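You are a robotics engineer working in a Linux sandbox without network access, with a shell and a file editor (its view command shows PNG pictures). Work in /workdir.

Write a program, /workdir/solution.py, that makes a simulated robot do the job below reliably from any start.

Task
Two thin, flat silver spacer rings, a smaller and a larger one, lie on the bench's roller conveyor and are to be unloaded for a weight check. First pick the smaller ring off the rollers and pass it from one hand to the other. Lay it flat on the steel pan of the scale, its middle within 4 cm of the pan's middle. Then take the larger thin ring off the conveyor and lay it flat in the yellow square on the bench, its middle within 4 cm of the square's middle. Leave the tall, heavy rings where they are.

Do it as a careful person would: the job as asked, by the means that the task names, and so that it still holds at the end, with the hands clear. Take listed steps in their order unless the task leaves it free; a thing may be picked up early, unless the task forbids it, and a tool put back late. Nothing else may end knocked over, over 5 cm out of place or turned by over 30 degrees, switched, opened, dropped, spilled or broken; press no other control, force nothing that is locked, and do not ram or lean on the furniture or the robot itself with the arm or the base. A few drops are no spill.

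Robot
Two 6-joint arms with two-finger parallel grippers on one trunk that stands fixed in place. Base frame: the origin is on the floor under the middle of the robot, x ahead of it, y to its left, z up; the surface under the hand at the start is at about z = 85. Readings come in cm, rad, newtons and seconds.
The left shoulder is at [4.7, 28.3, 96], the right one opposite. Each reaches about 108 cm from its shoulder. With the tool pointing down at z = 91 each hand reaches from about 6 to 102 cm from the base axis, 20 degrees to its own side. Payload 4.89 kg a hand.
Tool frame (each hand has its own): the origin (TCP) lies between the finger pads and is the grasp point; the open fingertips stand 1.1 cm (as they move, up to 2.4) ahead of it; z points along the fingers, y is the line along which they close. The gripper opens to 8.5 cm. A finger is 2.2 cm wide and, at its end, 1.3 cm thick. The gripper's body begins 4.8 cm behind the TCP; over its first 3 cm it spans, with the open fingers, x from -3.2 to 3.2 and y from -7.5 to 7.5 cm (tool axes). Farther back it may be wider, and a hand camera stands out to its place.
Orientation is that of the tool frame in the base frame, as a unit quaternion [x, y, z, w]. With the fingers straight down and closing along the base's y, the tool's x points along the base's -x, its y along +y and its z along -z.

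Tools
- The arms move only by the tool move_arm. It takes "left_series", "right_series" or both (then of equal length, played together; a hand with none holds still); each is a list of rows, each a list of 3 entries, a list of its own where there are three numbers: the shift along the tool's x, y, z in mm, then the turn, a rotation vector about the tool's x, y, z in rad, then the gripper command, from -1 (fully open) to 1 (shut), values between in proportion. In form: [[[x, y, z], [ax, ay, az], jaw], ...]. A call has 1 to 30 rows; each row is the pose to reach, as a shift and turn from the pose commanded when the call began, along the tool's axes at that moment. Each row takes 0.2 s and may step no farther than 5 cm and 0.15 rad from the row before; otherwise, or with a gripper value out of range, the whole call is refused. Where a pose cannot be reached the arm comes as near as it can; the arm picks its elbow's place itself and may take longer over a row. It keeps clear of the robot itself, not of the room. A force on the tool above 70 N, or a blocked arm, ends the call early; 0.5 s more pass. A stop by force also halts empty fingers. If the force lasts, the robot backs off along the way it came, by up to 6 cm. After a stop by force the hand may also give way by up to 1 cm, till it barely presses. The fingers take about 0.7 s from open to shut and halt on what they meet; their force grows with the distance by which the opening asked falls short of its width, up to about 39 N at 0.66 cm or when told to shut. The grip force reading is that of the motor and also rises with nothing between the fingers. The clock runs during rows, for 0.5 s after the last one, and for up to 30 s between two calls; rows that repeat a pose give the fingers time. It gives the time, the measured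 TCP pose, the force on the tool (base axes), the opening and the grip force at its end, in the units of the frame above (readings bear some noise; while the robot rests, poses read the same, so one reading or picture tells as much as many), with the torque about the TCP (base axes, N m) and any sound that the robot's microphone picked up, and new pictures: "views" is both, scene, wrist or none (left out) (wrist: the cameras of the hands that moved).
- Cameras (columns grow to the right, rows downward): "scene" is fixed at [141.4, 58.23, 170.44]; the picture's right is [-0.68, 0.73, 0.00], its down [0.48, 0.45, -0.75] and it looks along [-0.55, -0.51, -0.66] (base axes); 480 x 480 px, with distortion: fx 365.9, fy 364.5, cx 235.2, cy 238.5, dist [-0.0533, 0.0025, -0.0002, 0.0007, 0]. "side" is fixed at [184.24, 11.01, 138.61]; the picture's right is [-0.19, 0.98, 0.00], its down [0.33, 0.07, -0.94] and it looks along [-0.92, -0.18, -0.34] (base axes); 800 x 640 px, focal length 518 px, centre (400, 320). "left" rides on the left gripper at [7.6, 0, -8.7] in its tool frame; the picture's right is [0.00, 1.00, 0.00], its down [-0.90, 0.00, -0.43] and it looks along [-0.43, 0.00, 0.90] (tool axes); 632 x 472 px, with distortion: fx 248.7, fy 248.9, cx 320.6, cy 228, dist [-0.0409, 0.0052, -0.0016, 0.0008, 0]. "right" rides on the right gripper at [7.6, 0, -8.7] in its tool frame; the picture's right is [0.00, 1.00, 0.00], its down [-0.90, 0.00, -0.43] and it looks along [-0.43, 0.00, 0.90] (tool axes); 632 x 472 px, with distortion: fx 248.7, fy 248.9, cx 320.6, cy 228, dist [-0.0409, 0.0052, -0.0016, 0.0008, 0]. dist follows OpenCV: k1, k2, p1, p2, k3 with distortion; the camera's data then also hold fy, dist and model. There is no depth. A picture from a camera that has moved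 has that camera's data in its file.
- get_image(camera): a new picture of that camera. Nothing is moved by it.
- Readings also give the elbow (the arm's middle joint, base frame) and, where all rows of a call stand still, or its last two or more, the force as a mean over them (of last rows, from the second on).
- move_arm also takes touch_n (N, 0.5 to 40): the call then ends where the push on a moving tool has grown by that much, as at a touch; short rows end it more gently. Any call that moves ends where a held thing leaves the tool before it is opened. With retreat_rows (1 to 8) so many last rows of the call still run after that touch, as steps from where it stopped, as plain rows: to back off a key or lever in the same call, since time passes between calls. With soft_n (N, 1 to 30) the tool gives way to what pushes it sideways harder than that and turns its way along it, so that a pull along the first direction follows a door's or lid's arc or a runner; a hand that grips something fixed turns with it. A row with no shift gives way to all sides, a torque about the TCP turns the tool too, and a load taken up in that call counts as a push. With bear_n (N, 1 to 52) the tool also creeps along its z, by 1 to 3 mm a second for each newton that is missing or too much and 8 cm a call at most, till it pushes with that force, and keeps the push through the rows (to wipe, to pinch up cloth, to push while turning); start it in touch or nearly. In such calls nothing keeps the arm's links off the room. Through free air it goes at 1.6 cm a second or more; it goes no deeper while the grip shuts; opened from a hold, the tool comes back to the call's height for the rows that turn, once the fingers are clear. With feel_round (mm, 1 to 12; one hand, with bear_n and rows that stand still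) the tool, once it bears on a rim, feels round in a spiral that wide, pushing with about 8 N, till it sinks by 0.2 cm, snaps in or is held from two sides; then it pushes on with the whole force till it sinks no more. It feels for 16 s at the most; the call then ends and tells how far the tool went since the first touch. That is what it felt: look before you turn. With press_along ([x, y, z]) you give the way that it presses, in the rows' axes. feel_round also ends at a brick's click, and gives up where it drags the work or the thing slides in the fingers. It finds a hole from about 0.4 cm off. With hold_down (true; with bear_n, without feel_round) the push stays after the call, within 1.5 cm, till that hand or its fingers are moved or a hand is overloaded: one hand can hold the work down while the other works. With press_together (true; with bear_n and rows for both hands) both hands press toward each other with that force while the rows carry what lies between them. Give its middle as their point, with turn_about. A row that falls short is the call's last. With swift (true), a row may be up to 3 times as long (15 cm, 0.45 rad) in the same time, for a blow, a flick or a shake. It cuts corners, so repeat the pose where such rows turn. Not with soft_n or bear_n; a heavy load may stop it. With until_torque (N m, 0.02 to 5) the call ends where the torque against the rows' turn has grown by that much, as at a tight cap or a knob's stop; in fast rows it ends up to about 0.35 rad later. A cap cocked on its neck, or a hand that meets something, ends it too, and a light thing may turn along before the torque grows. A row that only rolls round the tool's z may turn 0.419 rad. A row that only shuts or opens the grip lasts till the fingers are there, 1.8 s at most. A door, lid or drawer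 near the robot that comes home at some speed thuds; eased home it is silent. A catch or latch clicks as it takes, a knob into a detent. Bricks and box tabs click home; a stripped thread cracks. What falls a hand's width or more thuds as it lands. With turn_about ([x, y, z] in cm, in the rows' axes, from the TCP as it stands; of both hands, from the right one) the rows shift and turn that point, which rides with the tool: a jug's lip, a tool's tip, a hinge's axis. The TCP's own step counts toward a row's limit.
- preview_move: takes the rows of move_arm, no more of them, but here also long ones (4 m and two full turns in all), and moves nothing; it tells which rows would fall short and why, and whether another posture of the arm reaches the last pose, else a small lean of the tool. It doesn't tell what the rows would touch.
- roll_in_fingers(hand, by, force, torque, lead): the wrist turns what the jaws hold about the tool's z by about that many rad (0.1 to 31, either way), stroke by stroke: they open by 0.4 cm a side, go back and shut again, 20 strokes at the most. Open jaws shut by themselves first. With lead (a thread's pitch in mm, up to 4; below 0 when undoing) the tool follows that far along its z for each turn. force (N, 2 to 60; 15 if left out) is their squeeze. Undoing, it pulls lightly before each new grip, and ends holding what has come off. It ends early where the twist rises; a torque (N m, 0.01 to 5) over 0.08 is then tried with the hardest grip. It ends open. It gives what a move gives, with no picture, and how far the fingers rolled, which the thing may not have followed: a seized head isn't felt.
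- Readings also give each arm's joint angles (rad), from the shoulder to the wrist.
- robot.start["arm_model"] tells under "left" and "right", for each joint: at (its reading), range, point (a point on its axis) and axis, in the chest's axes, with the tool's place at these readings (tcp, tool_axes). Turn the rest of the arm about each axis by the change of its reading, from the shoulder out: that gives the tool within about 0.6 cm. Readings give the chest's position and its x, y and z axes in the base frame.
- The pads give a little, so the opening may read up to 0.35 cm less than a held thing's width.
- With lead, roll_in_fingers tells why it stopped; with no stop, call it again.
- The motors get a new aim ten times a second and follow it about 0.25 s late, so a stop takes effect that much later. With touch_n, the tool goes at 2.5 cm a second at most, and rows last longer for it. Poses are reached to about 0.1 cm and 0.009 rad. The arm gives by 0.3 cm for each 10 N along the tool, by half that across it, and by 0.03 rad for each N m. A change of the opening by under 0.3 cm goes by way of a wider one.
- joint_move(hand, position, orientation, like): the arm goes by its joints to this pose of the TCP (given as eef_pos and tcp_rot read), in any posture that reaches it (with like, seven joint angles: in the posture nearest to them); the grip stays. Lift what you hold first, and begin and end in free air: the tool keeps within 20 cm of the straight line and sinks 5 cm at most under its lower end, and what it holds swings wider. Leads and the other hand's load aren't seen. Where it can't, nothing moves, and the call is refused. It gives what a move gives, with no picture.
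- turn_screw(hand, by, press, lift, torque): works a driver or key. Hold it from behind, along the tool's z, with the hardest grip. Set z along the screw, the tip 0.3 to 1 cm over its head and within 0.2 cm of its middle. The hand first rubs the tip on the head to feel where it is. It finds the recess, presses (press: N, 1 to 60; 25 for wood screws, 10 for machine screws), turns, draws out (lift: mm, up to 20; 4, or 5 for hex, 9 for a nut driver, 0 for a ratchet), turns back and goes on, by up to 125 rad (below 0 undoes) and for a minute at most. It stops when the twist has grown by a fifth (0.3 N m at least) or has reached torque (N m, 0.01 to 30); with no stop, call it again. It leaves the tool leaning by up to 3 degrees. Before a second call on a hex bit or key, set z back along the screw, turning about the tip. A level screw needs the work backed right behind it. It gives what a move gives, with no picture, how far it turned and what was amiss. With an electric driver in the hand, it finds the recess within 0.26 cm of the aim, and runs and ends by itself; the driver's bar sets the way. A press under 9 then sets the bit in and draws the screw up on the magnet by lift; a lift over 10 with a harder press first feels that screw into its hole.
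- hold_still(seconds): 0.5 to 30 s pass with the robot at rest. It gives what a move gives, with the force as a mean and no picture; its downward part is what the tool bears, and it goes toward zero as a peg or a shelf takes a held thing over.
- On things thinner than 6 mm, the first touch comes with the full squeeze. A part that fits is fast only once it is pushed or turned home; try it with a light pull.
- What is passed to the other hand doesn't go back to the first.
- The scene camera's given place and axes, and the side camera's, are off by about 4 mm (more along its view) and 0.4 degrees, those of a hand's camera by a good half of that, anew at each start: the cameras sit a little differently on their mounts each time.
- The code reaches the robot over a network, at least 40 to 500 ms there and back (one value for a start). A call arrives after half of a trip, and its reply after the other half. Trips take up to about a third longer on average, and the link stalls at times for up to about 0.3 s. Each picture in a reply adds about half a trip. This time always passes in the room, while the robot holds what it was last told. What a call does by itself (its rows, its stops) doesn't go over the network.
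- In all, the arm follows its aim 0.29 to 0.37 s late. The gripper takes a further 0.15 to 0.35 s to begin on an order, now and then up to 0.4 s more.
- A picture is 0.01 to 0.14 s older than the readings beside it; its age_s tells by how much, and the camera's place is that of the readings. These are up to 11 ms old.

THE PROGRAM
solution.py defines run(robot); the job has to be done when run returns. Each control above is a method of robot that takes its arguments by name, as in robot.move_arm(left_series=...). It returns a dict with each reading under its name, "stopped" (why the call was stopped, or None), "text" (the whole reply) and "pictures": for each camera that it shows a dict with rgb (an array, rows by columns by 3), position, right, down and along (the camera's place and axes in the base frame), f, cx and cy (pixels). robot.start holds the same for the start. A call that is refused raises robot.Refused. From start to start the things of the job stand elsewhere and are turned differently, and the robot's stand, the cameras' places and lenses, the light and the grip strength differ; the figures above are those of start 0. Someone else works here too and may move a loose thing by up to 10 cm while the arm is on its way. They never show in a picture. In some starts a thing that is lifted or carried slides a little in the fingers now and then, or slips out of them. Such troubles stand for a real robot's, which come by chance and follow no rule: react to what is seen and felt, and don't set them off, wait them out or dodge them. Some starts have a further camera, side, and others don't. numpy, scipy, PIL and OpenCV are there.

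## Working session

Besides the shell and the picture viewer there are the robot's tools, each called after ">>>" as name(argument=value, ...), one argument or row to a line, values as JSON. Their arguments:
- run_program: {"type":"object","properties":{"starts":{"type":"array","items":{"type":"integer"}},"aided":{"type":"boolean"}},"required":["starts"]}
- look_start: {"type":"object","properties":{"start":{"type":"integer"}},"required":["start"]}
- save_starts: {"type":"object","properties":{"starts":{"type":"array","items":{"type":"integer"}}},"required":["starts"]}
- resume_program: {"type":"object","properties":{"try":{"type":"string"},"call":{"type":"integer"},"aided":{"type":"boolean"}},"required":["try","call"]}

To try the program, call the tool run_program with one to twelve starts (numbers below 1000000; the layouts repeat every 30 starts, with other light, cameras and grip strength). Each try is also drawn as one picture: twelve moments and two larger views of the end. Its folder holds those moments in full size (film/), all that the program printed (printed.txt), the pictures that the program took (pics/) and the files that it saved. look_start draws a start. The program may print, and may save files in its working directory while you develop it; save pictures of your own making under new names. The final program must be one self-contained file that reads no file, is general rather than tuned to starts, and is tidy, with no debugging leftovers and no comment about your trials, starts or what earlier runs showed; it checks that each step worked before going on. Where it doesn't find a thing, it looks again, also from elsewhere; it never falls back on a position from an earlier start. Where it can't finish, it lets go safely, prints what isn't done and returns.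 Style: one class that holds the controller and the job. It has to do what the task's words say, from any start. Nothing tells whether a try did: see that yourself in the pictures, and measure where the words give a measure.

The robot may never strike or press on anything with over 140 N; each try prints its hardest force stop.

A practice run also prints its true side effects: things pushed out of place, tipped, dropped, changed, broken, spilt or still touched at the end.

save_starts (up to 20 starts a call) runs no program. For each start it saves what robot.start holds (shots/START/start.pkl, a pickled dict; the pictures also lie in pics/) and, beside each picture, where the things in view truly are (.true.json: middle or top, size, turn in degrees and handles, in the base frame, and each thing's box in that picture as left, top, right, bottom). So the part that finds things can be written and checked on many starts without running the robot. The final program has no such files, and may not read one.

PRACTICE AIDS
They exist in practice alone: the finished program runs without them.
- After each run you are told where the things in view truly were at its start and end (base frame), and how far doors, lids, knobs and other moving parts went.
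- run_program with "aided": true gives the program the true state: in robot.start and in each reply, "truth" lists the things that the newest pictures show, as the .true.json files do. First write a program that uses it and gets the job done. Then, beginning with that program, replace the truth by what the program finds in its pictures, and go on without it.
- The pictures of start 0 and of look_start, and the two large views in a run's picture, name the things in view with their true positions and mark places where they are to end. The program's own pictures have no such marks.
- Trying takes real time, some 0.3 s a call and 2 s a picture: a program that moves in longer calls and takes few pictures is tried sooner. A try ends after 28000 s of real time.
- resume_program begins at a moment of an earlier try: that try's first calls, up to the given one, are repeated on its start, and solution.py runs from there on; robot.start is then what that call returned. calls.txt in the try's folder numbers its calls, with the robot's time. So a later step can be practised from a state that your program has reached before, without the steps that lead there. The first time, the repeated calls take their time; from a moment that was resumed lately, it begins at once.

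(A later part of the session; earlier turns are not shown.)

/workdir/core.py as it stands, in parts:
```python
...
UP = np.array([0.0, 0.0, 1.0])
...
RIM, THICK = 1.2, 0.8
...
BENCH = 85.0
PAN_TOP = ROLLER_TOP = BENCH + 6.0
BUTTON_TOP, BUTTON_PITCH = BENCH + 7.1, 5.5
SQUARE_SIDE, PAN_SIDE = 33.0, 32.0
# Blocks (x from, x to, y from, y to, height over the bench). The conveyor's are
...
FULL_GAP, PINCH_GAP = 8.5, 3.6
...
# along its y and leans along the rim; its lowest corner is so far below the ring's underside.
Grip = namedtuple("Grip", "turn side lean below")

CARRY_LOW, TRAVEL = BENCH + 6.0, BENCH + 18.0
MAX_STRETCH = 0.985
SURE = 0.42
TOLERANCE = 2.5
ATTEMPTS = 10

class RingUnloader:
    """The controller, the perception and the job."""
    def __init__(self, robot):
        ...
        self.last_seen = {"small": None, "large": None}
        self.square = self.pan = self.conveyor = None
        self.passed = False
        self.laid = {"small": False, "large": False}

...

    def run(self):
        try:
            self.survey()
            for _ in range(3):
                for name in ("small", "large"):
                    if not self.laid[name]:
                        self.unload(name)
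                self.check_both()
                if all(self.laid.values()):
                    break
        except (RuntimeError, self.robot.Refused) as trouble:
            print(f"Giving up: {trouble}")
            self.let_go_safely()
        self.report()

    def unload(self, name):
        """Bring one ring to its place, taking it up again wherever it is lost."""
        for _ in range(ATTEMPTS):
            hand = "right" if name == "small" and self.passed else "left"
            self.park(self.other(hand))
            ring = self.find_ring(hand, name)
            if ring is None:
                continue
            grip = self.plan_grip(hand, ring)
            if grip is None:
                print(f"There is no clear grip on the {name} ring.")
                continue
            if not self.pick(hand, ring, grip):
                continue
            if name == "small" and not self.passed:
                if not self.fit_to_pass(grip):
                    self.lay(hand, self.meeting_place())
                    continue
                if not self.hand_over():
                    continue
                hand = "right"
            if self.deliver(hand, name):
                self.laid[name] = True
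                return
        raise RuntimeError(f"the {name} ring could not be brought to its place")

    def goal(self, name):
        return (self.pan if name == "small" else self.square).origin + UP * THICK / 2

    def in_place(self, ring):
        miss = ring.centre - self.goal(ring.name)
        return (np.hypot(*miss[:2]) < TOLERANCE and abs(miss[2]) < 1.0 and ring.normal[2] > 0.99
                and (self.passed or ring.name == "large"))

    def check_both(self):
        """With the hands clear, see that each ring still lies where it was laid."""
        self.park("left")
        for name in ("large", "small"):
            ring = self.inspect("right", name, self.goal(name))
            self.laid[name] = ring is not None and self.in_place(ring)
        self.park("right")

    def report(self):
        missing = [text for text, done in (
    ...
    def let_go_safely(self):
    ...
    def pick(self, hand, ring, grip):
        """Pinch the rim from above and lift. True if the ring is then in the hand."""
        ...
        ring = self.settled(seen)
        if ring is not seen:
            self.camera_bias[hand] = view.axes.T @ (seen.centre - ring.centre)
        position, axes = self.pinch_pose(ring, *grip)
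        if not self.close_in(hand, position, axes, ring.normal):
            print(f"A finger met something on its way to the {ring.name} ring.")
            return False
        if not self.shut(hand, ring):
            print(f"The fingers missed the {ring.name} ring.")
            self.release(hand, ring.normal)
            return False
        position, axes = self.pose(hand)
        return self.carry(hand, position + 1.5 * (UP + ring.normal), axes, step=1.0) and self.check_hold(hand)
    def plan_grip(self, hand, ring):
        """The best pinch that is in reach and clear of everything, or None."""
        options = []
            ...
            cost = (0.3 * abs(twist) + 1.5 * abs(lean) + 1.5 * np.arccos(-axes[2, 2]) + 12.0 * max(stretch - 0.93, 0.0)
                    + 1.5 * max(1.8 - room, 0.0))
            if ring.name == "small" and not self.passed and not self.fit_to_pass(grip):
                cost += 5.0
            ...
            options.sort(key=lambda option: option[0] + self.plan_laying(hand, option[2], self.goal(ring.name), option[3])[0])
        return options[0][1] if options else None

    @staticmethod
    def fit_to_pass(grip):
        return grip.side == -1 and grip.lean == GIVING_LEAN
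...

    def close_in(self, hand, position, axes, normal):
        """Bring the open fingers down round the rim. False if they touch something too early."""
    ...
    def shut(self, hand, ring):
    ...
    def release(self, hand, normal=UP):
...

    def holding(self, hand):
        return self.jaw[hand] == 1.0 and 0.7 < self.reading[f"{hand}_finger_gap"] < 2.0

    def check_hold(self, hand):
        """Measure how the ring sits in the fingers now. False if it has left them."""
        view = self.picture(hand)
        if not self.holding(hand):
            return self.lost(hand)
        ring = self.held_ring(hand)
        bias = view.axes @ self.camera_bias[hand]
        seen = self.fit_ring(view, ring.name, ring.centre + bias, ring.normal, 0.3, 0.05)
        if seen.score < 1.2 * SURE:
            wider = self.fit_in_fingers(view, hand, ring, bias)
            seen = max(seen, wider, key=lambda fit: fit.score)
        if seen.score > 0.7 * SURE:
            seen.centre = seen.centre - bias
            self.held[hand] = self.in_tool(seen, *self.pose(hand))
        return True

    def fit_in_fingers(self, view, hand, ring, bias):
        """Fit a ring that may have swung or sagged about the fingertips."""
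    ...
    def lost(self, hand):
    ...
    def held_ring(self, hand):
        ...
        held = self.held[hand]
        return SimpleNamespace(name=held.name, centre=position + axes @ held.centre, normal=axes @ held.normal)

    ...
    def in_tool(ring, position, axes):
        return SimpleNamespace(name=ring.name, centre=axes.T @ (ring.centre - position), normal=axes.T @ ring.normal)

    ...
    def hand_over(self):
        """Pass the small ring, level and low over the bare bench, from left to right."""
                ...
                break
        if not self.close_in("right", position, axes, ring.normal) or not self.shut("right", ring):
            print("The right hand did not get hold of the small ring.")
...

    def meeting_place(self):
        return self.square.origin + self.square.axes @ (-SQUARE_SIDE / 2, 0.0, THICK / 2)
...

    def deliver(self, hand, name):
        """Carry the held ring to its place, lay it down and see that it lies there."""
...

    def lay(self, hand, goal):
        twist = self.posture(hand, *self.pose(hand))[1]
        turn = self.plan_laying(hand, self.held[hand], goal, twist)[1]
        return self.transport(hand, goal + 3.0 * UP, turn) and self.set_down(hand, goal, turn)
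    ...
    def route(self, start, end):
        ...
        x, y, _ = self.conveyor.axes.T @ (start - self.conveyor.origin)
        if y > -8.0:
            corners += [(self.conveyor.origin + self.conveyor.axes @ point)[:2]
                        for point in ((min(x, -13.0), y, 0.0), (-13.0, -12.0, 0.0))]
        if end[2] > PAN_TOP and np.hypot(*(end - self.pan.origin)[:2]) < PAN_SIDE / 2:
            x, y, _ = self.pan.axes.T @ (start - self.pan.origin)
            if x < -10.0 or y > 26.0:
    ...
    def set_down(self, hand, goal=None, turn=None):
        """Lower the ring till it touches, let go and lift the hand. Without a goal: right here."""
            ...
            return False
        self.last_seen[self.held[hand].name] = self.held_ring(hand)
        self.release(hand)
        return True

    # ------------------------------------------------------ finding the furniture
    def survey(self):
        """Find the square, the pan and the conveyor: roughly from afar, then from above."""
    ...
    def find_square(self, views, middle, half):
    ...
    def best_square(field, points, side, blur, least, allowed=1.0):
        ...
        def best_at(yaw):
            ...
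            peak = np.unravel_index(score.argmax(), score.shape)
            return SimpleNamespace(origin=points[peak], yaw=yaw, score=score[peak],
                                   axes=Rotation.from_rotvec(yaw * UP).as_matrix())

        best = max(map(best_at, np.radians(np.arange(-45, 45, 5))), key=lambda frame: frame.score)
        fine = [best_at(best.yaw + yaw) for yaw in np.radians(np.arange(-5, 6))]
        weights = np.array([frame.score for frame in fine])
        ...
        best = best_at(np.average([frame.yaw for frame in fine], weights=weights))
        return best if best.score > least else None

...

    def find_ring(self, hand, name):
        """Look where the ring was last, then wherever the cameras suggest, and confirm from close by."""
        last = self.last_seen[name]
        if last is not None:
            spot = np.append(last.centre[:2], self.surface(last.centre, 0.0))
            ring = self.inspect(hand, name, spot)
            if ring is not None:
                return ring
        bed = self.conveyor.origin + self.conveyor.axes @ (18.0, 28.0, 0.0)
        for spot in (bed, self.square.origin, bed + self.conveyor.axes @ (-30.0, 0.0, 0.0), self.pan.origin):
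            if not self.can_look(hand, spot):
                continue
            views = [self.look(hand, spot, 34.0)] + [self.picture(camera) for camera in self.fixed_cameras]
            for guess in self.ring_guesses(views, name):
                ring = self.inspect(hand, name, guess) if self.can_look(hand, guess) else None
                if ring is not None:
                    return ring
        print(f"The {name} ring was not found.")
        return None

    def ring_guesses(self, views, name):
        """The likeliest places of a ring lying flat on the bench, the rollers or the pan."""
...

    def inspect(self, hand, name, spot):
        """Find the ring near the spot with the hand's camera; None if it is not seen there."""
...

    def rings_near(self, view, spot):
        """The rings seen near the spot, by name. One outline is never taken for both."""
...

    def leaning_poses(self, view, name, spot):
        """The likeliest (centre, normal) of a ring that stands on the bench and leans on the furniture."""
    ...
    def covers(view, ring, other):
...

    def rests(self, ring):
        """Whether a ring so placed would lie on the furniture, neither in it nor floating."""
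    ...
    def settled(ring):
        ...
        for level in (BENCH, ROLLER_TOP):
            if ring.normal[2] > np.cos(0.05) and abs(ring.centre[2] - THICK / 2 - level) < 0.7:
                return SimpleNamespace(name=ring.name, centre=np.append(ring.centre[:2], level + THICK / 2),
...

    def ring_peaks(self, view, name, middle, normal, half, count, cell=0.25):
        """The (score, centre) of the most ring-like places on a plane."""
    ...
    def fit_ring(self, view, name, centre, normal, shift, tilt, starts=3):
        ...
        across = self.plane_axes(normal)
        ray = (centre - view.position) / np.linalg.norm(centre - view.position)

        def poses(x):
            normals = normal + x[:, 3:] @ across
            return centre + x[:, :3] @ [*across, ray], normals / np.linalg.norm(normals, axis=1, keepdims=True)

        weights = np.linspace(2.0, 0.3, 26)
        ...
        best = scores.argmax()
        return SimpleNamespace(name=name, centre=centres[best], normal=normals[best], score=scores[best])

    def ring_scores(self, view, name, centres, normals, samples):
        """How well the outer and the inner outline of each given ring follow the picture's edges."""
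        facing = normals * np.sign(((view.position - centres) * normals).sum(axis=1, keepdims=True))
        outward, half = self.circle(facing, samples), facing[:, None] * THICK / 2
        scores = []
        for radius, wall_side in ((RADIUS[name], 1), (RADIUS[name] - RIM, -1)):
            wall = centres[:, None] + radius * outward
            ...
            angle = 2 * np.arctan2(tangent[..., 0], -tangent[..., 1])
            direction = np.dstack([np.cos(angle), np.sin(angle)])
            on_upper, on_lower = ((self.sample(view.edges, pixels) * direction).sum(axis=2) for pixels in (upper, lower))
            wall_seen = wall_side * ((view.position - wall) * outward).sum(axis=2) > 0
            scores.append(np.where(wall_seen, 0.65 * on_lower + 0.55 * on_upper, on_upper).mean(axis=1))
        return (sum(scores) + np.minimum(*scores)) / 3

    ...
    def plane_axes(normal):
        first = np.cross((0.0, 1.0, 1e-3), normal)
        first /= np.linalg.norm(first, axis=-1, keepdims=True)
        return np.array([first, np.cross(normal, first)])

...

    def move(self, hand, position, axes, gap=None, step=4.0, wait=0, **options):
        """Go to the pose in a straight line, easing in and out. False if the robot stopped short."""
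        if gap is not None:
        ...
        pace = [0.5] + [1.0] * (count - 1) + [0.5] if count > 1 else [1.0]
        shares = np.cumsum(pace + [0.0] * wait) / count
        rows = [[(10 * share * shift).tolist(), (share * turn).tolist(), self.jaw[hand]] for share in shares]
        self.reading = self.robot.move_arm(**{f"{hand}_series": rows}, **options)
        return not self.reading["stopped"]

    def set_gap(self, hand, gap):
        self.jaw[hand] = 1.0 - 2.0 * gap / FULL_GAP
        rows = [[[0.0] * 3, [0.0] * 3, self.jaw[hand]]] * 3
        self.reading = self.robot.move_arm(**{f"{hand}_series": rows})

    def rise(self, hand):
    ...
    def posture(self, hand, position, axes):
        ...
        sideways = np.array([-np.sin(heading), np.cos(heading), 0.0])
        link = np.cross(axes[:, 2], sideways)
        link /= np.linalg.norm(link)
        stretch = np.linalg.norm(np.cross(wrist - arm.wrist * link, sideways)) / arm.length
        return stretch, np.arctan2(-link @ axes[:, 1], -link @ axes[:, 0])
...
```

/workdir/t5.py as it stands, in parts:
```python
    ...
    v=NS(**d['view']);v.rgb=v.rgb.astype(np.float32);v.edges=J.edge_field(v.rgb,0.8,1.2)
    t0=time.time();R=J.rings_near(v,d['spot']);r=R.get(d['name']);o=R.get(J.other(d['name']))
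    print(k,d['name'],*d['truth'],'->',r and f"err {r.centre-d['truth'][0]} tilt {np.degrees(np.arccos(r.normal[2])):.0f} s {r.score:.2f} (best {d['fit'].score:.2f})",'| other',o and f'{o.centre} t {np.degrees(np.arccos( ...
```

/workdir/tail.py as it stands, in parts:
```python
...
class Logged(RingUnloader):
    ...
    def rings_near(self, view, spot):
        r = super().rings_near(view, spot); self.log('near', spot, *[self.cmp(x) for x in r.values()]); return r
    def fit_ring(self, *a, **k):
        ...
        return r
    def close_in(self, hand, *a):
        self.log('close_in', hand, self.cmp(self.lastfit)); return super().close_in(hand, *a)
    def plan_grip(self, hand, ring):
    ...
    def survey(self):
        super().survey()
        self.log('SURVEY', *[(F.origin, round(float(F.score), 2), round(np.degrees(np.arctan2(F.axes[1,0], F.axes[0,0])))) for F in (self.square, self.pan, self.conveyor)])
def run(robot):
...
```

```bash
cd /workdir && python - <<'E'
s=open('core.py').read()
s=s.replace('''            direction = np.dstack([np.cos(angle), np.sin(angle)])
''','''            direction = np.dstack([np.cos(angle), np.sin(angle)])
            bend = np.linalg.norm(np.roll(direction, -1, axis=1) - np.roll(direction, 1, axis=1), axis=2) + 1e-6
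''')
s=s.replace('''            scores.append(np.where(wall_seen, 0.65 * on_lower + 0.55 * on_upper, on_upper).mean(axis=1))
''','''            scores.append(np.average(np.where(wall_seen, 0.65 * on_lower + 0.55 * on_upper, on_upper), 1, bend))
''')
s=s.replace('''        """How well the outer and the inner outline of each given ring follow the picture's edges."""
''','''        """How well the outer and the inner outline of each given ring follow the picture's edges.

        Every direction along an outline counts alike, so that straight edges earn nothing.
        """
''')
a=s.index("    def inspect(self, hand, name, spot):")
b=s.index("    def leaning_poses(")
s=s[:a]+'''    def inspect(self, hand, name, spot, confirm=True):
        """Find the ring near the spot with the hand's camera; None if it is not seen there."""
        for swing in (0.0, 0.6):
            view = self.look(hand, spot, max(21.0, BENCH + 26.0 - spot[2]), swing)
            rings = self.rings_near(view, name, spot)
            self.last_seen.update(rings)
            ring = rings.get(name)
            if ring is not None:
                if confirm and ring.score < CERTAIN:
                    return self.inspect(hand, name, ring.centre + 15.0 * ring.normal * (1, 1, 0), confirm=False)
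                return ring
        return None

    def rings_near(self, view, wanted, spot):
        """The rings seen near the spot, by name. One outline is never taken for both."""
        fits = [self.fit_ring(view, name, *pose, 0.4, 0.06)
                for name in RADIUS for pose in self.lying_poses(view, name, spot)]
        if not any(fit.name == wanted and fit.score > CERTAIN for fit in fits):
            fits += [self.fit_ring(view, wanted, *pose, 0.4, 0.06) for pose in self.leaning_poses(view, wanted, spot)]
        rings = {}
        for fit in sorted(fits, key=lambda fit: -fit.score):
            ray = (fit.centre - view.position) / np.linalg.norm(fit.centre - view.position)
            taken = any(np.linalg.norm(np.cross(ring.centre - view.position, ray)) < 4.0 for ring in rings.values())
            if fit.score > SURE and abs(ray @ fit.normal) > 0.45 and self.rests(fit) and not taken:
                rings.setdefault(fit.name, self.settled(fit))
        return rings

    def lying_poses(self, view, name, spot):
        """The likeliest (centre, normal) of a ring that lies about flat."""
        return [(centre, UP) for level in (BENCH, ROLLER_TOP, RAIL_TOP)
                for _, centre in self.ring_peaks(view, name, np.append(spot[:2], level + THICK / 2), UP, (30.0, 30.0), 3)
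                if self.surface(centre, -2.0) <= level + 2.0 and level <= self.surface(centre, 4.0)]

'''+s[b:]
a=s.index("    @staticmethod\n    def covers(")
b=s.index("    def rests(self, ring):")
s=s[:a]+s[b:]
s=s.replace("PAN_TOP = ROLLER_TOP = BENCH + 6.0\n","PAN_TOP = ROLLER_TOP = BENCH + 6.0\nRAIL_TOP = BENCH + 7.2\n")
s=s.replace("SURE = 0.42\n","SURE, CERTAIN = 0.42, 0.68\n")
s=s.replace("np.cos(0.05) and abs(ring.centre[2] - THICK / 2 - level) < 0.7","np.cos(0.09) and abs(ring.centre[2] - THICK / 2 - level) < 0.7")
open('core.py','w').write(s)
t=open('tail.py').read()
t=t.replace("def rings_near(self, view, spot):","def rings_near(self, view, name, spot):").replace("super().rings_near(view, spot); self.log('near', spot","super().rings_near(view, name, spot); self.log('near', name, spot")
open('tail.py','w').write(t)
E
sed -i "s/J.rings_near(v,d\['spot'\])/J.rings_near(v,d['name'],d['spot'])/" t5.py; python t5.py runs/013_start4/data.pkl runs/012_start4/data.pkl | cut -c1-150
```

```text
0 small [59.1 33.7 85.6] 2 -> err [-0.19 -0.21 -0.2 ] tilt 0 s 0.98 (best 0.98) | other [84.64 47.74 91.4 ] t 0 0.55 3.2s
1 small [59.1 33.7 85.6] 2 -> err [-0.31 -0.05 -0.2 ] tilt 0 s 0.99 (best 0.99) | other [84.58 47.92 91.4 ] t 0 0.42 3.5s
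2 small [53.7 30.6 85.4] 0 -> err [-0.27 -0.28  0.  ] tilt 0 s 0.91 (best 0.90) | other None 3.1s
3 small [53.7 30.6 85.4] 0 -> err [-0.29 -0.05  0.  ] tilt 0 s 0.94 (best 0.92) | other None 4.0s
4 small [58.3 35.7 85.4] 0 -> err [-0.14 -0.19  0.  ] tilt 0 s 0.94 (best 0.94) | other None 4.1s
5 small [58.3 35.7 85.4] 0 -> err [-0.23 -0.06  0.  ] tilt 0 s 0.94 (best 0.93) | other None 3.1s
6 small [59.  36.7 85.4] 0 -> err [-0.26 -0.29  0.  ] tilt 0 s 0.99 (best 0.99) | other [84.87 47.86 91.4 ] t 0 0.52 3.5s
7 small [59.  36.7 85.4] 0 -> err [-0.32 -0.06  0.  ] tilt 0 s 0.98 (best 0.98) | other None 4.0s
8 small [61.2 34.9 89.1] 40 -> err [-0.32 -0.22  0.21] tilt 41 s 0.85 (best 0.85) | other [84.82 47.92 91.4 ] t 0 0.49 4.7s
9 small [61.2 34.9 89.1] 40 -> None | other None 4.0s
10 small [55.1 33.3 85.4] 0 -> err [-0.29 -0.14  0.  ] tilt 0 s 0.80 (best 0.79) | other None 3.0s
11 small [55.1 33.3 85.4] 0 -> err [-0.3  0.   0. ] tilt 0 s 0.91 (best 0.89) | other None 2.9s
12 small [59.  34.9 85.6] 2 -> err [-0.28 -0.24 -0.2 ] tilt 0 s 0.97 (best 0.96) | other [84.8  47.91 91.4 ] t 0 0.51 4.0s
13 small [59.  34.9 85.6] 2 -> err [-0.32 -0.06 -0.2 ] tilt 0 s 0.99 (best 0.98) | other None 3.8s
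14 small [69.2 35.2 92.3] 9 -> err [-0.22 -0.23  0.2 ] tilt 9 s 0.79 (best 0.78) | other [84.72 47.83 91.4 ] t 0 0.55 3.0s
15 small [69.2 35.2 92.3] 9 -> err [-0.26 -0.06  0.21] tilt 9 s 0.81 (best 0.80) | other [84.56 47.95 91.4 ] t 0 0.57 3.3s
16 small [59.  35.7 85.4] 0 -> err [-0.3  -0.24  0.  ] tilt 0 s 0.98 (best 0.97) | other [84.72 47.84 91.4 ] t 0 0.49 3.2s
17 small [59.  35.7 85.4] 0 -> err [-0.32 -0.01  0.  ] tilt 0 s 0.99 (best 0.99) | other None 3.5s
18 small [59.3 27.2 85.6] 2 -> err [-0.3  -0.23  0.51] tilt 2 s 0.99 (best 0.98) | other [84.66 47.83 91.4 ] t 0 0.53 4.0s
19 small [59.3 27.2 85.6] 2 -> err [-0.36 -0.05 -0.2 ] tilt 0 s 0.99 (best 0.99) | other None 4.2s
20 small [59.1 38.4 85.4] 0 -> err [-0.32 -0.18  0.  ] tilt 0 s 0.97 (best 0.97) | other [84.77 47.86 91.4 ] t 0 0.48 2.8s
21 small [59.1 38.4 85.4] 0 -> err [-0.37 -0.02  0.  ] tilt 0 s 1.00 (best 1.00) | other None 3.6s
22 small [59.2 36.7 85.4] 0 -> err [-0.25 -0.22  0.  ] tilt 0 s 0.89 (best 0.89) | other None 3.3s
23 small [59.2 36.7 85.4] 0 -> err [-0.31 -0.07  0.  ] tilt 0 s 0.96 (best 0.96) | other None 2.9s
0 small [67.8 36.3 92.5] 12 -> err [-0.33 -0.23  0.32] tilt 12 s 0.82 (best 0.80) | other [84.68 47.74 91.4 ] t 0 0.64 3.2s
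1 small [67.8 36.3 92.5] 12 -> err [-0.31 -0.04  0.26] tilt 12 s 0.82 (best 0.80) | other [84.7  47.94 91.4 ] t 0 0.51 2.6s
2 small [67.4 35.3 92.6] 0 -> err [-0.31 -0.26  0.32] tilt 0 s 0.85 (best 0.84) | other [84.66 47.73 91.4 ] t 0 0.64 2.6s
3 small [67.4 35.3 92.6] 0 -> err [-0.33 -0.08  0.28] tilt 1 s 0.86 (best 0.84) | other [84.94 47.94 91.4 ] t 0 0.45 3.0s
4 small [70.  37.  92.2] 8 -> err [-0.23 -0.26  0.31] tilt 8 s 0.79 (best 0.78) | other [84.72 47.77 91.4 ] t 0 0.61 3.2s
5 small [70.  37.  92.2] 8 -> err [-0.26 -0.07  0.26] tilt 8 s 0.77 (best 0.76) | other [84.82 47.95 91.4 ] t 0 0.46 3.2s
6 small [71.  37.5 92.1] 7 -> err [-0.23 -0.24  0.35] tilt 8 s 0.85 (best 0.83) | other [84.75 47.79 91.4 ] t 0 0.65 3.2s
7 small [71.  37.5 92.1] 7 -> err [-0.27 -0.06  0.32] tilt 8 s 0.81 (best 0.80) | other [84.14 47.94 91.4 ] t 0 0.48 2.7s
8 small [67.8 35.1 92.5] 11 -> err [-0.32 -0.2   0.24] tilt 11 s 0.72 (best 0.71) | other None 3.3s
9 small [67.8 35.1 92.5] 11 -> err [-0.37  0.    0.29] tilt 12 s 0.74 (best 0.73) | other None 2.7s
10 small [69.8 38.2 92.2] 8 -> err [-0.21 -0.25  0.37] tilt 10 s 0.86 (best 0.84) | other [84.66 47.74 91.4 ] t 0 0.60 2.4s
11 small [69.8 38.2 92.2] 8 -> err [-0.24 -0.04  0.38] tilt 10 s 0.86 (best 0.84) | other [84.54 47.91 91.4 ] t 0 0.60 2.6s
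12 small [71.4 33.4 92.1] 7 -> err [-0.27 -0.15  0.22] tilt 7 s 0.71 (best 0.70) | other None 3.0s
13 small [71.4 33.4 92.1] 7 -> err [-0.28  0.01  0.27] tilt 7 s 0.82 (best 0.80) | other [84.83 48.24 91.4 ] t 0 0.62 3.6s
14 small [69.3 38.3 92.3] 9 -> err [-0.2  -0.21  0.2 ] tilt 9 s 0.72 (best 0.71) | other [84.71 47.75 91.4 ] t 0 0.57 3.3s
15 small [69.3 38.3 92.3] 9 -> err [-0.27 -0.02  0.24] tilt 9 s 0.85 (best 0.84) | other None 3.1s
16 small [71.9 32.9 92.1] 7 -> err [-0.26 -0.24  0.31] tilt 8 s 0.84 (best 0.82) | other [84.88 47.98 91.4 ] t 0 0.49 2.8s
17 small [71.9 32.9 92.1] 7 -> err [-0.26 -0.09  0.23] tilt 7 s 0.81 (best 0.80) | other None 3.1s
18 small [72.1 33.8 92.1] 7 -> err [-0.28 -0.19  0.23] tilt 7 s 0.78 (best 0.76) | other None 2.4s
19 small [72.1 33.8 92.1] 7 -> err [-0.3  -0.    0.27] tilt 7 s 0.84 (best 0.83) | other [84.73 48.09 91.4 ] t 0 0.53 2.4s
```

```bash
cd /workdir && python - <<'E'
s=open('core.py').read()
a=s.index("    def rings_near(self, view, wanted, spot):")
b=s.index("    def lying_poses(")
s=s[:a]+'''    def rings_near(self, view, wanted, spot):
        """The rings seen near the spot, by name. One outline is never taken for both."""
        fits = [fit for name in RADIUS for fit in self.resting_fits(view, name, self.lying_poses(view, name, spot))]
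        if not any(fit.name == wanted and fit.flat and fit.score > CERTAIN for fit in fits):
            fits += self.resting_fits(view, wanted, self.leaning_poses(view, wanted, spot))
        rings = {}
        for fit in sorted(fits, key=lambda fit: -fit.score):
            ray = self.unit(fit.centre - view.position)
            if all(np.linalg.norm(np.cross(ring.centre - view.position, ray)) > 4.0 for ring in rings.values()):
                rings.setdefault(fit.name, fit)
        return rings

    def resting_fits(self, view, name, poses):
        fits = [self.fit_ring(view, name, *pose, 0.4, 0.06) for pose in poses]
        return [self.settled(fit) for fit in fits
                if fit.score > SURE and self.unit(view.position - fit.centre) @ fit.normal > 0.45 and self.rests(fit)]

'''+s[b:]
a=s.index("    @staticmethod\n    def settled(")
b=s.index("    def ring_peaks(")
s=s[:a]+'''    @staticmethod
    def settled(ring):
        """A ring that is seen to lie flat takes the height of what it lies on."""
        for level in (BENCH, ROLLER_TOP):
            if ring.normal[2] > np.cos(0.09) and abs(ring.centre[2] - THICK / 2 - level) < 0.7:
                return ring._replace(centre=np.append(ring.centre[:2], level + THICK / 2), normal=UP, flat=True)
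        return ring

'''+s[b:]
s=s.replace('''Grip = namedtuple("Grip", "turn side lean below")
''','''Grip = namedtuple("Grip", "turn side lean below")
Ring = namedtuple("Ring", "name centre normal score flat", defaults=(0.0, False))
''')
s=s.replace("return SimpleNamespace(name=name, centre=centres[best], normal=normals[best], score=scores[best])","return Ring(name, centres[best], normals[best], scores[best])")
s=s.replace("return SimpleNamespace(name=held.name, centre=position + axes @ held.centre, normal=axes @ held.normal)","return Ring(held.name, position + axes @ held.centre, axes @ held.normal)")
s=s.replace("return SimpleNamespace(name=ring.name, centre=axes.T @ (ring.centre - position), normal=axes.T @ ring.normal)","return Ring(ring.name, axes.T @ (ring.centre - position), axes.T @ ring.normal)")
s=s.replace('''            seen.centre = seen.centre - bias
            self.held[hand] = self.in_tool(seen, *self.pose(hand))
''','''            self.held[hand] = self.in_tool(seen._replace(centre=seen.centre - bias), *self.pose(hand))
''')
s=s.replace("if ring is not seen:","if ring.flat:")
s=s.replace("ray = (centre - view.position) / np.linalg.norm(centre - view.position)","ray = self.unit(centre - view.position)")
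s=s.replace('''            normals = normal + x[:, 3:] @ across
            return centre + x[:, :3] @ [*across, ray], normals / np.linalg.norm(normals, axis=1, keepdims=True)
''','''            return centre + x[:, :3] @ [*across, ray], self.unit(normal + x[:, 3:] @ across)
''')
s=s.replace('''        first = np.cross((0.0, 1.0, 1e-3), normal)
        first /= np.linalg.norm(first, axis=-1, keepdims=True)
''','''        first = RingUnloader.unit(np.cross((0.0, 1.0, 1e-3), normal))
''')
s=s.replace('''    @staticmethod
    def plane_axes(''','''    @staticmethod
    def unit(vectors):
        return vectors / np.linalg.norm(vectors, axis=-1, keepdims=True)

    @staticmethod
    def plane_axes(''')
s=s.replace('''        link = np.cross(axes[:, 2], sideways)
        link /= np.linalg.norm(link)
''','''        link = self.unit(np.cross(axes[:, 2], sideways))
''')
open('core.py','w').write(s)
E
python t5.py runs/013_start4/data.pkl runs/012_start4/data.pkl | cut -c1-150 | grep -E "^(8|9|2|18) |-> None"
```

```text
2 small [53.7 30.6 85.4] 0 -> err [-0.27 -0.28  0.  ] tilt 0 s 0.91 (best 0.90) | other None 2.7s
8 small [61.2 34.9 89.1] 40 -> err [-0.32 -0.22  0.21] tilt 41 s 0.85 (best 0.85) | other [84.82 47.92 91.4 ] t 0 0.49 4.5s
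9 small [61.2 34.9 89.1] 40 -> err [-0.38 -0.07  0.31] tilt 42 s 0.86 (best 0.85) | other None 4.2s
18 small [59.3 27.2 85.6] 2 -> err [-0.3  -0.23  0.51] tilt 2 s 0.99 (best 0.98) | other [84.66 47.83 91.4 ] t 0 0.53 6.0s
2 small [67.4 35.3 92.6] 0 -> err [-0.31 -0.26  0.32] tilt 0 s 0.85 (best 0.84) | other [84.66 47.73 91.4 ] t 0 0.64 4.5s
8 small [67.8 35.1 92.5] 11 -> err [-0.32 -0.2   0.24] tilt 11 s 0.72 (best 0.71) | other None 4.6s
9 small [67.8 35.1 92.5] 11 -> err [-0.37  0.    0.29] tilt 12 s 0.74 (best 0.73) | other None 4.8s
18 small [72.1 33.8 92.1] 7 -> err [-0.28 -0.19  0.23] tilt 7 s 0.78 (best 0.76) | other None 4.4s
```

```bash
cd /workdir && cat > t6.py <<'E'
import pickle,glob,json,cv2,numpy as np
from types import SimpleNamespace as NS
import core
from vis import truth
np.set_printoptions(precision=2,suppress=True,linewidth=200)
def loadv(J,f):
    p=json.load(open(f.replace('.png','.json')));p['rgb']=cv2.imread(f)[...,::-1].copy();v=J.view(p);v.on_hand=True;return v
for s in (0,27,24,13,6,20):
    J=core.RingUnloader(NS(start=pickle.load(open(f'shots/{s}/start.pkl','rb'))));T=truth(s)
    v=loadv(J,f'runs/010_start{s}/pics/003_right.png')
    out=[]
    for half in (22.,26.):
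        sq=J.find_square([v],T['yellow square']+[0.3,0.2,0],(half,half));out+=[sq.origin-T['yellow square'],round(np.degrees(sq.yaw),2)]
    print(s,*out)
    if s==0:
        rgb,valid,pts=J.rectify(v,T['yellow square'],core.UP,(24,24),0.08);cv2.imwrite('v/a.png',rgb[...,::-1])
E
python t6.py
```

```text
0 [0.3 0.2 0. ] 0.83 [0.3 0.2 0. ] 0.83
27 [0.3 0.6 0. ] 0.88 [0.3 0.6 0. ] 0.88
24 [-0.1  0.2  0. ] 0.6 [-0.1  0.2  0. ] 0.6
13 [-0.1  0.2  0. ] 0.74 [-0.1  0.2  0. ] 0.74
6 [0.7 0.2 0. ] 0.41 [0.7 0.2 0. ] 0.41
20 [0.3 0.2 0. ] 0.86 [0.3 0.2 0. ] 0.86[ WARN:0@1.937] global loadsave.cpp:1063 imwrite_ Unsupported depth image for selected encoder is fallbacked to CV_8U.
```

View /workdir/v/a.png

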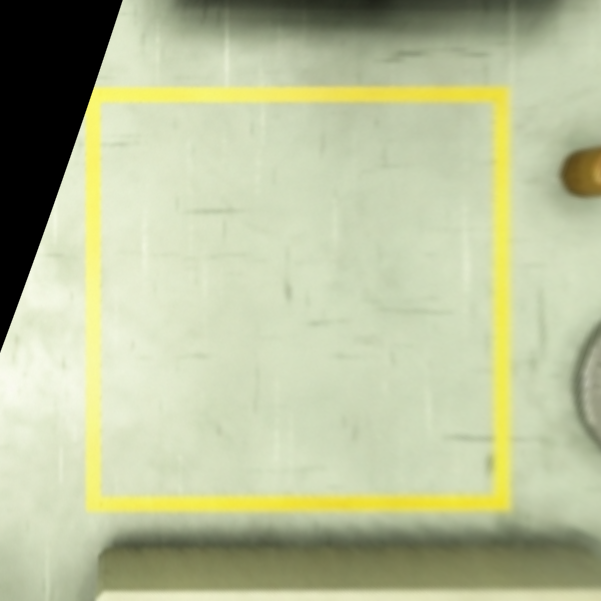

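```bash
cd /workdir && python - <<'E'
s=open('core.py').read()
def rep(a,b):
    global s
    assert s.count(a)==1,(s.count(a),a)
    s=s.replace(a,b)
def span(a,b,new):
    global s
    i=s.index(a);j=s.index(b,i);s=s[:i]+new+s[j:]
span("        fine = [best_at(","        return best if best.score > least",'''        outline = np.abs(np.abs((points - best.origin) @ best.axes).max(axis=2) - side / 2) < 1.5
        best = best_at(np.angle(np.square(field[outline] @ (1, 1j)).sum()) / 4)
''')
rep('''            return SimpleNamespace(origin=points[peak], yaw=yaw, score=score[peak],
                                   axes=Rotation.from_rotvec(yaw * UP).as_matrix())
''','''            return SimpleNamespace(origin=points[peak], axes=Rotation.from_rotvec(yaw * UP).as_matrix(), score=score[peak])
''')
span("    def run(self):","    def goal(self, name):",'''    def run(self):
        try:
            self.survey()
            for _ in range(3):
                for name in ("small", "large"):
                    if not self.laid[name]:
                        self.unload(name)
                self.check_both()
                if all(self.laid.values()):
                    break
        except (RuntimeError, self.robot.Refused) as trouble:
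            print(f"Giving up: {trouble}")
            self.let_go_safely()
        self.report()

    def unload(self, name):
        """Bring one ring to its place, taking it up again wherever it is lost."""
        for _ in range(ATTEMPTS):
            try:
                self.laid[name] = self.attempt(name)
            except (RuntimeError, self.robot.Refused) as trouble:
                print(f"Starting over with the {name} ring: {trouble}")
                self.let_go_safely()
            if self.laid[name]:
                return
        raise RuntimeError(f"the {name} ring could not be brought to its place")

    def attempt(self, name):
        """Find the ring, pick it up, pass it on if that is due, and lay it down. True if it lies in place."""
        hand = self.hand_for(name)
        self.park(self.other(hand))
        ring = self.find_ring(hand, name)
        if hand != self.hand_for(name):
            return False
        grip = self.plan_grip(hand, ring)
        if not self.pick(hand, ring, grip):
            return False
        if name == "small" and not self.passed:
            if not self.fit_to_pass(grip):
                self.lay(hand, self.meeting_place())
                return False
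            if not self.hand_over():
                return False
            hand = "right"
        if not self.lay(hand, self.goal(name)):
            return False
        return self.in_place(self.inspect(hand, name, self.goal(name)))

    def hand_for(self, name):
        """The small ring is the left hand's until it is passed; the large ring is the nearer hand's."""
        if name == "small":
            return "right" if self.passed else "left"
        ring = self.last_seen[name]
        return "right" if ring is not None and ring.centre[1] < self.square.origin[1] + 5.0 else "left"

''')
span("    def in_place(self, ring):","    def report(self):",'''    def in_place(self, ring):
        return ring is not None and ring.flat and np.linalg.norm(ring.centre - self.goal(ring.name)) < TOLERANCE

    def check_both(self):
        """With the hands clear, see that each ring still lies where it was laid."""
        self.park("left")
        for name in ("large", "small"):
            self.laid[name] = self.in_place(self.inspect("right", name, self.goal(name)))
        self.park("right")

''')
span("    def deliver(self, hand, name):","    def lay(self, hand, goal):","")
rep('''    def lay(self, hand, goal):
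''','''    def lay(self, hand, goal):
        """Carry the held ring to the goal and set it down there. False if it was lost on the way."""
''')
rep('''        return options[0][1] if options else None
''','''        if not options:
            raise RuntimeError("there is no clear grip on it")
        return options[0][1]
''')
rep('''        """The best pinch that is in reach and clear of everything, or None."""''','''        """The best pinch that is in reach, clear of everything and away from any that failed."""''')
rep('''                    + 1.5 * max(1.8 - room, 0.0))
''','''                    + 1.5 * max(1.8 - room, 0.0) + sum(np.linalg.norm(position - tried) < 3.0 for tried in self.failed_grips))
''')
rep('''        self.square = self.pan = self.conveyor = None
''','''        self.failed_grips = []
        self.square = self.pan = self.conveyor = None
''')
rep('''        if not self.close_in(hand, position, axes, ring.normal):
            print(f"A finger met something on its way to the {ring.name} ring.")
            return False
        if not self.shut(hand, ring):
            print(f"The fingers missed the {ring.name} ring.")
            self.release(hand, ring.normal)
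            return False
''','''        if not self.grasp(hand, ring, position, axes):
            self.failed_grips.append(position)
            return False
''')
span("    def close_in(self, hand, position, axes, normal):","    def holding(self, hand):",'''    def grasp(self, hand, ring, position, axes):
        """Bring the open fingers down round the rim and shut them. If that fails, back off."""
        self.move(hand, position + 1.5 * ring.normal, axes, step=1.0, touch_n=4)
        for step in (0.4, 0.1):
            touched = not self.move(hand, position, axes, step=step, touch_n=3)
            short = (self.pose(hand)[0] - position) @ ring.normal
            if touched or short < 0.1:
                break
        if short < 0.4:
            self.set_gap(hand, 0.0)
            if self.holding(hand):
                self.held[hand] = self.in_tool(ring, *self.pose(hand))
                return True
        print(f"The {hand} hand did not get hold of the {ring.name} ring.")
        self.set_gap(hand, PINCH_GAP)
        self.back_off(hand, ring.normal)
        return False

    def let_go(self, hand):
        self.last_seen[self.held[hand].name] = self.held_ring(hand)
        self.held[hand] = None
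        self.set_gap(hand, PINCH_GAP)

    def back_off(self, hand, way=UP):
        position, axes = self.pose(hand)
        self.move(hand, position + 4.0 * way, axes, step=1.0)

''')
span("    def check_hold(self, hand):","    def fit_in_fingers(",'''    def check_hold(self, hand):
        """Measure how the ring sits in the fingers now. False if it has left them."""
        view = self.picture(hand)
        if not self.holding(hand):
            return self.lost(hand)
        ring = self.held_ring(hand)
        bias = view.axes @ self.camera_bias[hand]
        seen = self.fit_ring(view, ring.name, ring.centre + bias, ring.normal, 0.3, 0.05)
        if seen.score < 1.3 * SURE:
            seen = max(seen, self.fit_in_fingers(view, hand, ring, bias), key=lambda fit: fit.score)
        if seen.score < 0.7 * SURE:
            raise RuntimeError(f"it is not seen in the {hand} hand")
        self.held[hand] = self.in_tool(seen._replace(centre=seen.centre - bias), *self.pose(hand))
        return True

''')
span('''        if not self.close_in("right"''',"    def meeting_place(",'''        if not self.grasp("right", ring, position, axes):
            self.park("right")
            if self.check_hold("left"):
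                self.set_down("left")
            return False
        self.let_go("left")
        self.passed = self.holding("right")
        self.back_off("left", ring.normal)
        self.park("left")
        return self.check_hold("right")

''')
rep('''        self.last_seen[self.held[hand].name] = self.held_ring(hand)
        self.release(hand)
        return True
''','''        self.let_go(hand)
        self.back_off(hand)
        return True
''')
span("    def find_ring(self, hand, name):","    def ring_guesses(",'''    def find_ring(self, hand, name):
        for spot in self.places_to_look(hand, name):
            ring = self.inspect(hand, name, spot) if self.can_look(hand, spot) else None
            if ring is not None:
                return ring
        raise RuntimeError("it was not found")

    def places_to_look(self, hand, name):
        """Where the ring was last and round about, then wherever wider views suggest."""
        last = self.last_seen[name]
        if last is not None:
            for offset in ((0.0, 0.0), (0.0, 16.0), (-14.0, 0.0), (14.0, 0.0), (0.0, -16.0)):
                spot = last.centre[:2] + offset
                yield np.append(spot, self.surface(spot, 0.0))
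        bed = self.conveyor.origin + self.conveyor.axes @ (18.0, 28.0, 0.0)
        for spot in (bed, self.square.origin, bed + self.conveyor.axes @ (-30.0, 0.0, 0.0), self.pan.origin):
            if self.can_look(hand, spot):
                views = [self.look(hand, spot, 34.0)] + [self.picture(camera) for camera in self.fixed_cameras]
                yield from self.ring_guesses(views, name)

''')
rep('''        """Go to the pose in a straight line, easing in and out. False if the robot stopped short."""''','''        """Go to the pose in a straight line, easing in and out. False if a touch or a slip ended it."""''')
rep("gap=None, step=4.0, wait=0, **options):","gap=None, step=4.0, **options):")
rep("shares = np.cumsum(pace + [0.0] * wait) / count","shares = np.cumsum(pace) / count")
rep('''        self.reading = self.robot.move_arm(**{f"{hand}_series": rows}, **options)
        return not self.reading["stopped"]
''','''        self.reading = self.robot.move_arm(**{f"{hand}_series": rows}, **options)
        stopped = self.reading["stopped"]
        if stopped and "left the tool" in stopped:
            return not any(self.held.values()) and self.move(hand, position, axes, step=step, **options)
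        if stopped and "touch_n" not in options:
            raise RuntimeError(stopped)
        return not stopped
''')
rep("ATTEMPTS = 10","ATTEMPTS = 14")
span("        if y > -8.0:","        if end[2] > PAN_TOP",'''        if y > -8.0:
            crossing = max(y, 25.0) if x > 0.0 else y
            corners += [(self.conveyor.origin + self.conveyor.axes @ point)[:2]
                        for point in ((x, crossing, 0.0), (min(x, -13.0), crossing, 0.0), (-13.0, -12.0, 0.0))]
''')
open('core.py','w').write(s)
t=open('tail.py').read()
t=t.replace("""    def close_in(self, hand, *a):
        self.log('close_in', hand, self.cmp(self.lastfit)); return super().close_in(hand, *a)""","""    def grasp(self, hand, ring, *a):
        self.log('GRASP', hand, f'{self.lastfit.score:.2f}', self.cmp(ring)); return super().grasp(hand, ring, *a)""")
t=t.replace("round(np.degrees(np.arctan2(F.axes[1,0], F.axes[0,0])))","round(float(np.degrees(np.arctan2(F.axes[1,0], F.axes[0,0]))), 1)")
open('tail.py','w').write(t)
E
sed -i 's/round(np.degrees(sq.yaw),2)/round(np.degrees(np.arcsin(sq.axes[1,0])),2)/' t6.py; python t6.py 2>/dev/null; python t4.py | cut -c1-125 | head -30; grep -n "def transport" -A36 core.py
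```

```text
0 [0.3 0.2 0. ] -0.09 [0.3 0.2 0. ] -0.09
27 [0.7 0.6 0. ] 0.22 [0.7 0.6 0. ] 0.22
24 [-0.1  0.2  0. ] -0.11 [-0.1  0.2  0. ] -0.11
13 [-0.1  0.2  0. ] -0.01 [-0.1  0.2  0. ] -0.01
6 [0.7 0.2 0. ] -0.1 [0.7 0.2 0. ] -0.1
20 [0.3 0.2 0. ] 0.02 [0.3 0.2 0. ] 0.02
 0 | 0.49 e0.4 y0; 0.27 e0.1 y-1; 50.40 e0.3 y0 | 0.44 e0.8 y-0; 0.27 e1.1 y-1; 49.17 e0.1 y-0 2.6
 1 | 0.41 e1.1 y0; 0.35 e0.1 y0; 54.02 e0.2 y0 | 0.50 e1.0 y-0; 0.46 e0.1 y-0; 66.16 e0.4 y-0 2.6
 2 | 0.57 e0.4 y-0; 0.40 e0.4 y-0; 68.20 e0.2 y-0 | 0.55 e0.4 y-0; 0.47 e0.3 y-0; 70.75 e0.2 y-0 2.6
 3 | 0.41 e1.2 y-0; 0.34 e0.7 y0; 62.96 e0.3 y-0 | 0.50 e1.2 y-0; 0.45 e0.6 y0; 61.64 e0.3 y-0 2.8
 4 | 0.59 e0.2 y0; 0.27 e0.6 y1; 47.92 e0.5 y0 | 0.58 e0.2 y0; 0.32 e1.0 y1; 48.36 e0.5 y0 2.6
 5 | 0.57 e0.4 y-0; 0.50 e0.3 y-0; 64.35 e0.5 y-0 | 0.60 e0.4 y-0; 0.56 e0.3 y-0; 67.72 e0.5 y-0 2.9
 6 | 0.60 e0.4 y0; 0.49 e0.6 y1; 50.91 e0.4 y0 | 0.60 e0.4 y0; 0.42 e0.3 y0; 54.85 e0.4 y0 2.6
 7 | 0.59 e0.6 y-0; 0.34 e0.6 y-0; 54.51 e0.4 y-0 | 0.59 e0.6 y-0; 0.31 e0.5 y0; 54.02 e0.6 y-0 2.7
 8 | 0.53 e0.3 y-0; 0.35 e0.5 y-0; 54.72 e0.1 y-0 | 0.50 e0.6 y-0; 0.29 e0.7 y-1; 60.36 e0.4 y-0 3.1
 9 | 0.57 e0.8 y-0; 0.29 e0.7 y-0; 61.36 e0.1 y-0 | 0.59 e0.8 y-0; 0.29 e1.2 y-0; 68.00 e0.1 y-0 2.6
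10 | 0.52 e0.4 y-0; 0.48 e0.1 y-0; 56.72 e0.4 y-0 | 0.48 e0.9 y-0; 0.63 e0.5 y-0; 64.40 e0.4 y-0 3.4
11 | 0.45 e0.4 y0; 0.27 e0.6 y-1; 60.63 e0.4 y0 | 0.53 e0.0 y0; 0.29 e0.6 y-1; 62.53 e0.9 y0 3.5
12 | 0.58 e0.7 y-0; 0.39 e0.4 y-0; 69.17 e0.1 y-0 | 0.58 e1.0 y-0; 0.39 e0.3 y-0; 70.97 e0.3 y-0 2.8
13 | 0.38 e0.0 y-0; 0.37 e0.5 y-0; 68.11 e0.5 y-0 | 0.54 e0.8 y-0; 0.34 e0.3 y-1; 66.62 e0.5 y-0 2.8
14 | 0.58 e0.4 y0; 0.47 e0.9 y-0; 52.51 e0.7 y0 | 0.58 e1.2 y0; 0.54 e0.5 y0; 67.67 e0.4 y0 3.6
15 | 0.57 e1.1 y0; 0.31 e0.1 y0; 55.97 e1.1 y0 | 0.56 e1.1 y-0; 0.28 e0.3 y0; 72.91 e1.1 y-0 3.1
16 | 0.44 e0.6 y0; 0.33 e1.3 y-1; 74.35 e0.3 y0 | 0.53 e0.6 y-0; 0.33 e0.1 y-1; 72.64 e0.3 y-0 2.9
17 | 0.53 e0.6 y-0; 0.32 e0.9 y0; 70.22 e1.3 y-0 | 0.55 e0.6 y-0; 0.31 e0.6 y0; 71.27 e0.9 y-0 3.0
18 | 0.46 e0.4 y0; 0.27 e0.8 y-1; 73.02 e0.7 y0 | 0.50 e0.7 y-0; 0.25 e0.6 y-1; 78.68 e1.1 y-0 2.8
19 | 0.42 e0.3 y-0; 0.31 e1.0 y0; 46.10 e0.3 y-0 | 0.51 e0.6 y-0; 0.42 e0.5 y-0; 54.82 e0.1 y-0 2.9
20 | 0.51 e0.4 y-0; 0.47 e0.4 y-1; 62.91 e0.2 y-0 | 0.58 e0.4 y-0; 0.51 e0.4 y-1; 62.71 e0.5 y-0 3.1
21 | 0.51 e1.1 y0; 0.39 e0.3 y-0; 67.11 e0.5 y0 | 0.58 e0.4 y-0; 0.48 e0.1 y-0; 63.32 e0.5 y-0 3.4
22 | 0.43 e0.2 y-0; 0.25 e2.7 y-2; 53.67 e1.2 y-0 | 0.59 e0.2 y-0; 0.37 e1.0 y-1; 82.11 e1.2 y-0 3.0
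23 | 0.46 e0.2 y0; 0.29 e0.9 y-0; 72.23 e0.2 y0 | 0.40 e0.7 y0; 0.29 e0.9 y-0; 81.17 e0.2 y0 3.1
24 | 0.48 e0.6 y0; 0.35 e0.1 y-0; 52.79 e0.4 y0 | 0.58 e0.6 y-0; 0.39 e0.7 y-0; 64.83 e0.4 y-0 2.8
25 | 0.59 e0.6 y-0; 0.30 e0.1 y0; 61.79 e0.4 y-0 | 0.58 e0.6 y-0; 0.40 e0.1 y-1; 68.00 e0.4 y-0 3.1
26 | 0.43 e0.6 y-0; 0.49 e0.3 y-1; 65.37 e0.2 y-0 | 0.53 e1.1 y-0; 0.57 e0.3 y-0; 73.06 e0.2 y-0 3.3
27 | 0.51 e0.3 y-0; 0.33 e0.1 y-0; 53.41 e0.1 y-0 | 0.56 e0.3 y-0; 0.39 e0.7 y0; 55.82 e0.4 y-0 3.5
28 | 0.46 e0.9 y0; 0.39 e0.6 y-1; 69.84 e0.6 y0 | 0.37 e0.9 y-0; 0.38 e0.6 y-1; 75.39 e0.6 y-0 3.0
29 | 0.56 e1.2 y-0; 0.47 e0.5 y-0; 51.10 e0.6 y-0 | 0.54 e1.2 y-0; 0.68 e0.5 y-1; 46.53 e0.6 y-0 3.6
389:    def transport(self, hand, target, turn):
390-        """Carry the ring to the target, keeping it level, low and away from the controls."""
391-        points = self.route(self.held_ring(hand).centre, target)
392-        axes = self.pose(hand)[1]
393-        first_turn = np.arctan2(-axes[0, 1], axes[1, 1])
394-        lengths = np.cumsum([np.linalg.norm((b - a)[:2]) for a, b in zip(points, points[1:])]) + 1e-6
395-        for point, share in zip(points[1:], lengths / lengths[-1]):
396-            position, axes = self.level_pose(self.held[hand], point, first_turn + share * (turn - first_turn))
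397-            if not self.carry(hand, self.within_reach(hand, position, axes), axes):
398-                return False
399-        return self.check_hold(hand)
400-
401-    def route(self, start, end):
402-        """Waypoints from start to end that go round the control box and the scale's display."""
403-        corners = [start[:2]]
404-        x, y, _ = self.conveyor.axes.T @ (start - self.conveyor.origin)
405-        if y > -8.0:
406-            crossing = max(y, 25.0) if x > 0.0 else y
407-            corners += [(self.conveyor.origin + self.conveyor.axes @ point)[:2]
408-                        for point in ((x, crossing, 0.0), (min(x, -13.0), crossing, 0.0), (-13.0, -12.0, 0.0))]
409-        if end[2] > PAN_TOP and np.hypot(*(end - self.pan.origin)[:2]) < PAN_SIDE / 2:
410-            x, y, _ = self.pan.axes.T @ (start - self.pan.origin)
411-            if x < -10.0 or y > 26.0:
412-                corners.append((self.pan.origin + self.pan.axes @ (-6.0, 25.0, 0.0))[:2])
413-        corners.append(end[:2])
414-        heights = [max(CARRY_LOW, self.surface(np.linspace(a, b, 25), 8.0).max() + 3.0)
415-                   for a, b in zip(corners, corners[1:])]
416-        points = [start]
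417-        for corner, before, after in zip(corners, [0.0] + heights, heights + [end[2]]):
418-            points.append(np.append(corner, max(before, after)))
419-        points.append(end)
420-        return [start] + [b for a, b in zip(points, points[1:]) if np.linalg.norm(b - a) > 0.5 or b is end]
421-
422-    def carry(self, hand, position, axes, step=3.0, **options):
423-        self.move(hand, position, axes, step=step, **options)
424-        return self.holding(hand) or self.lost(hand)
425-
```

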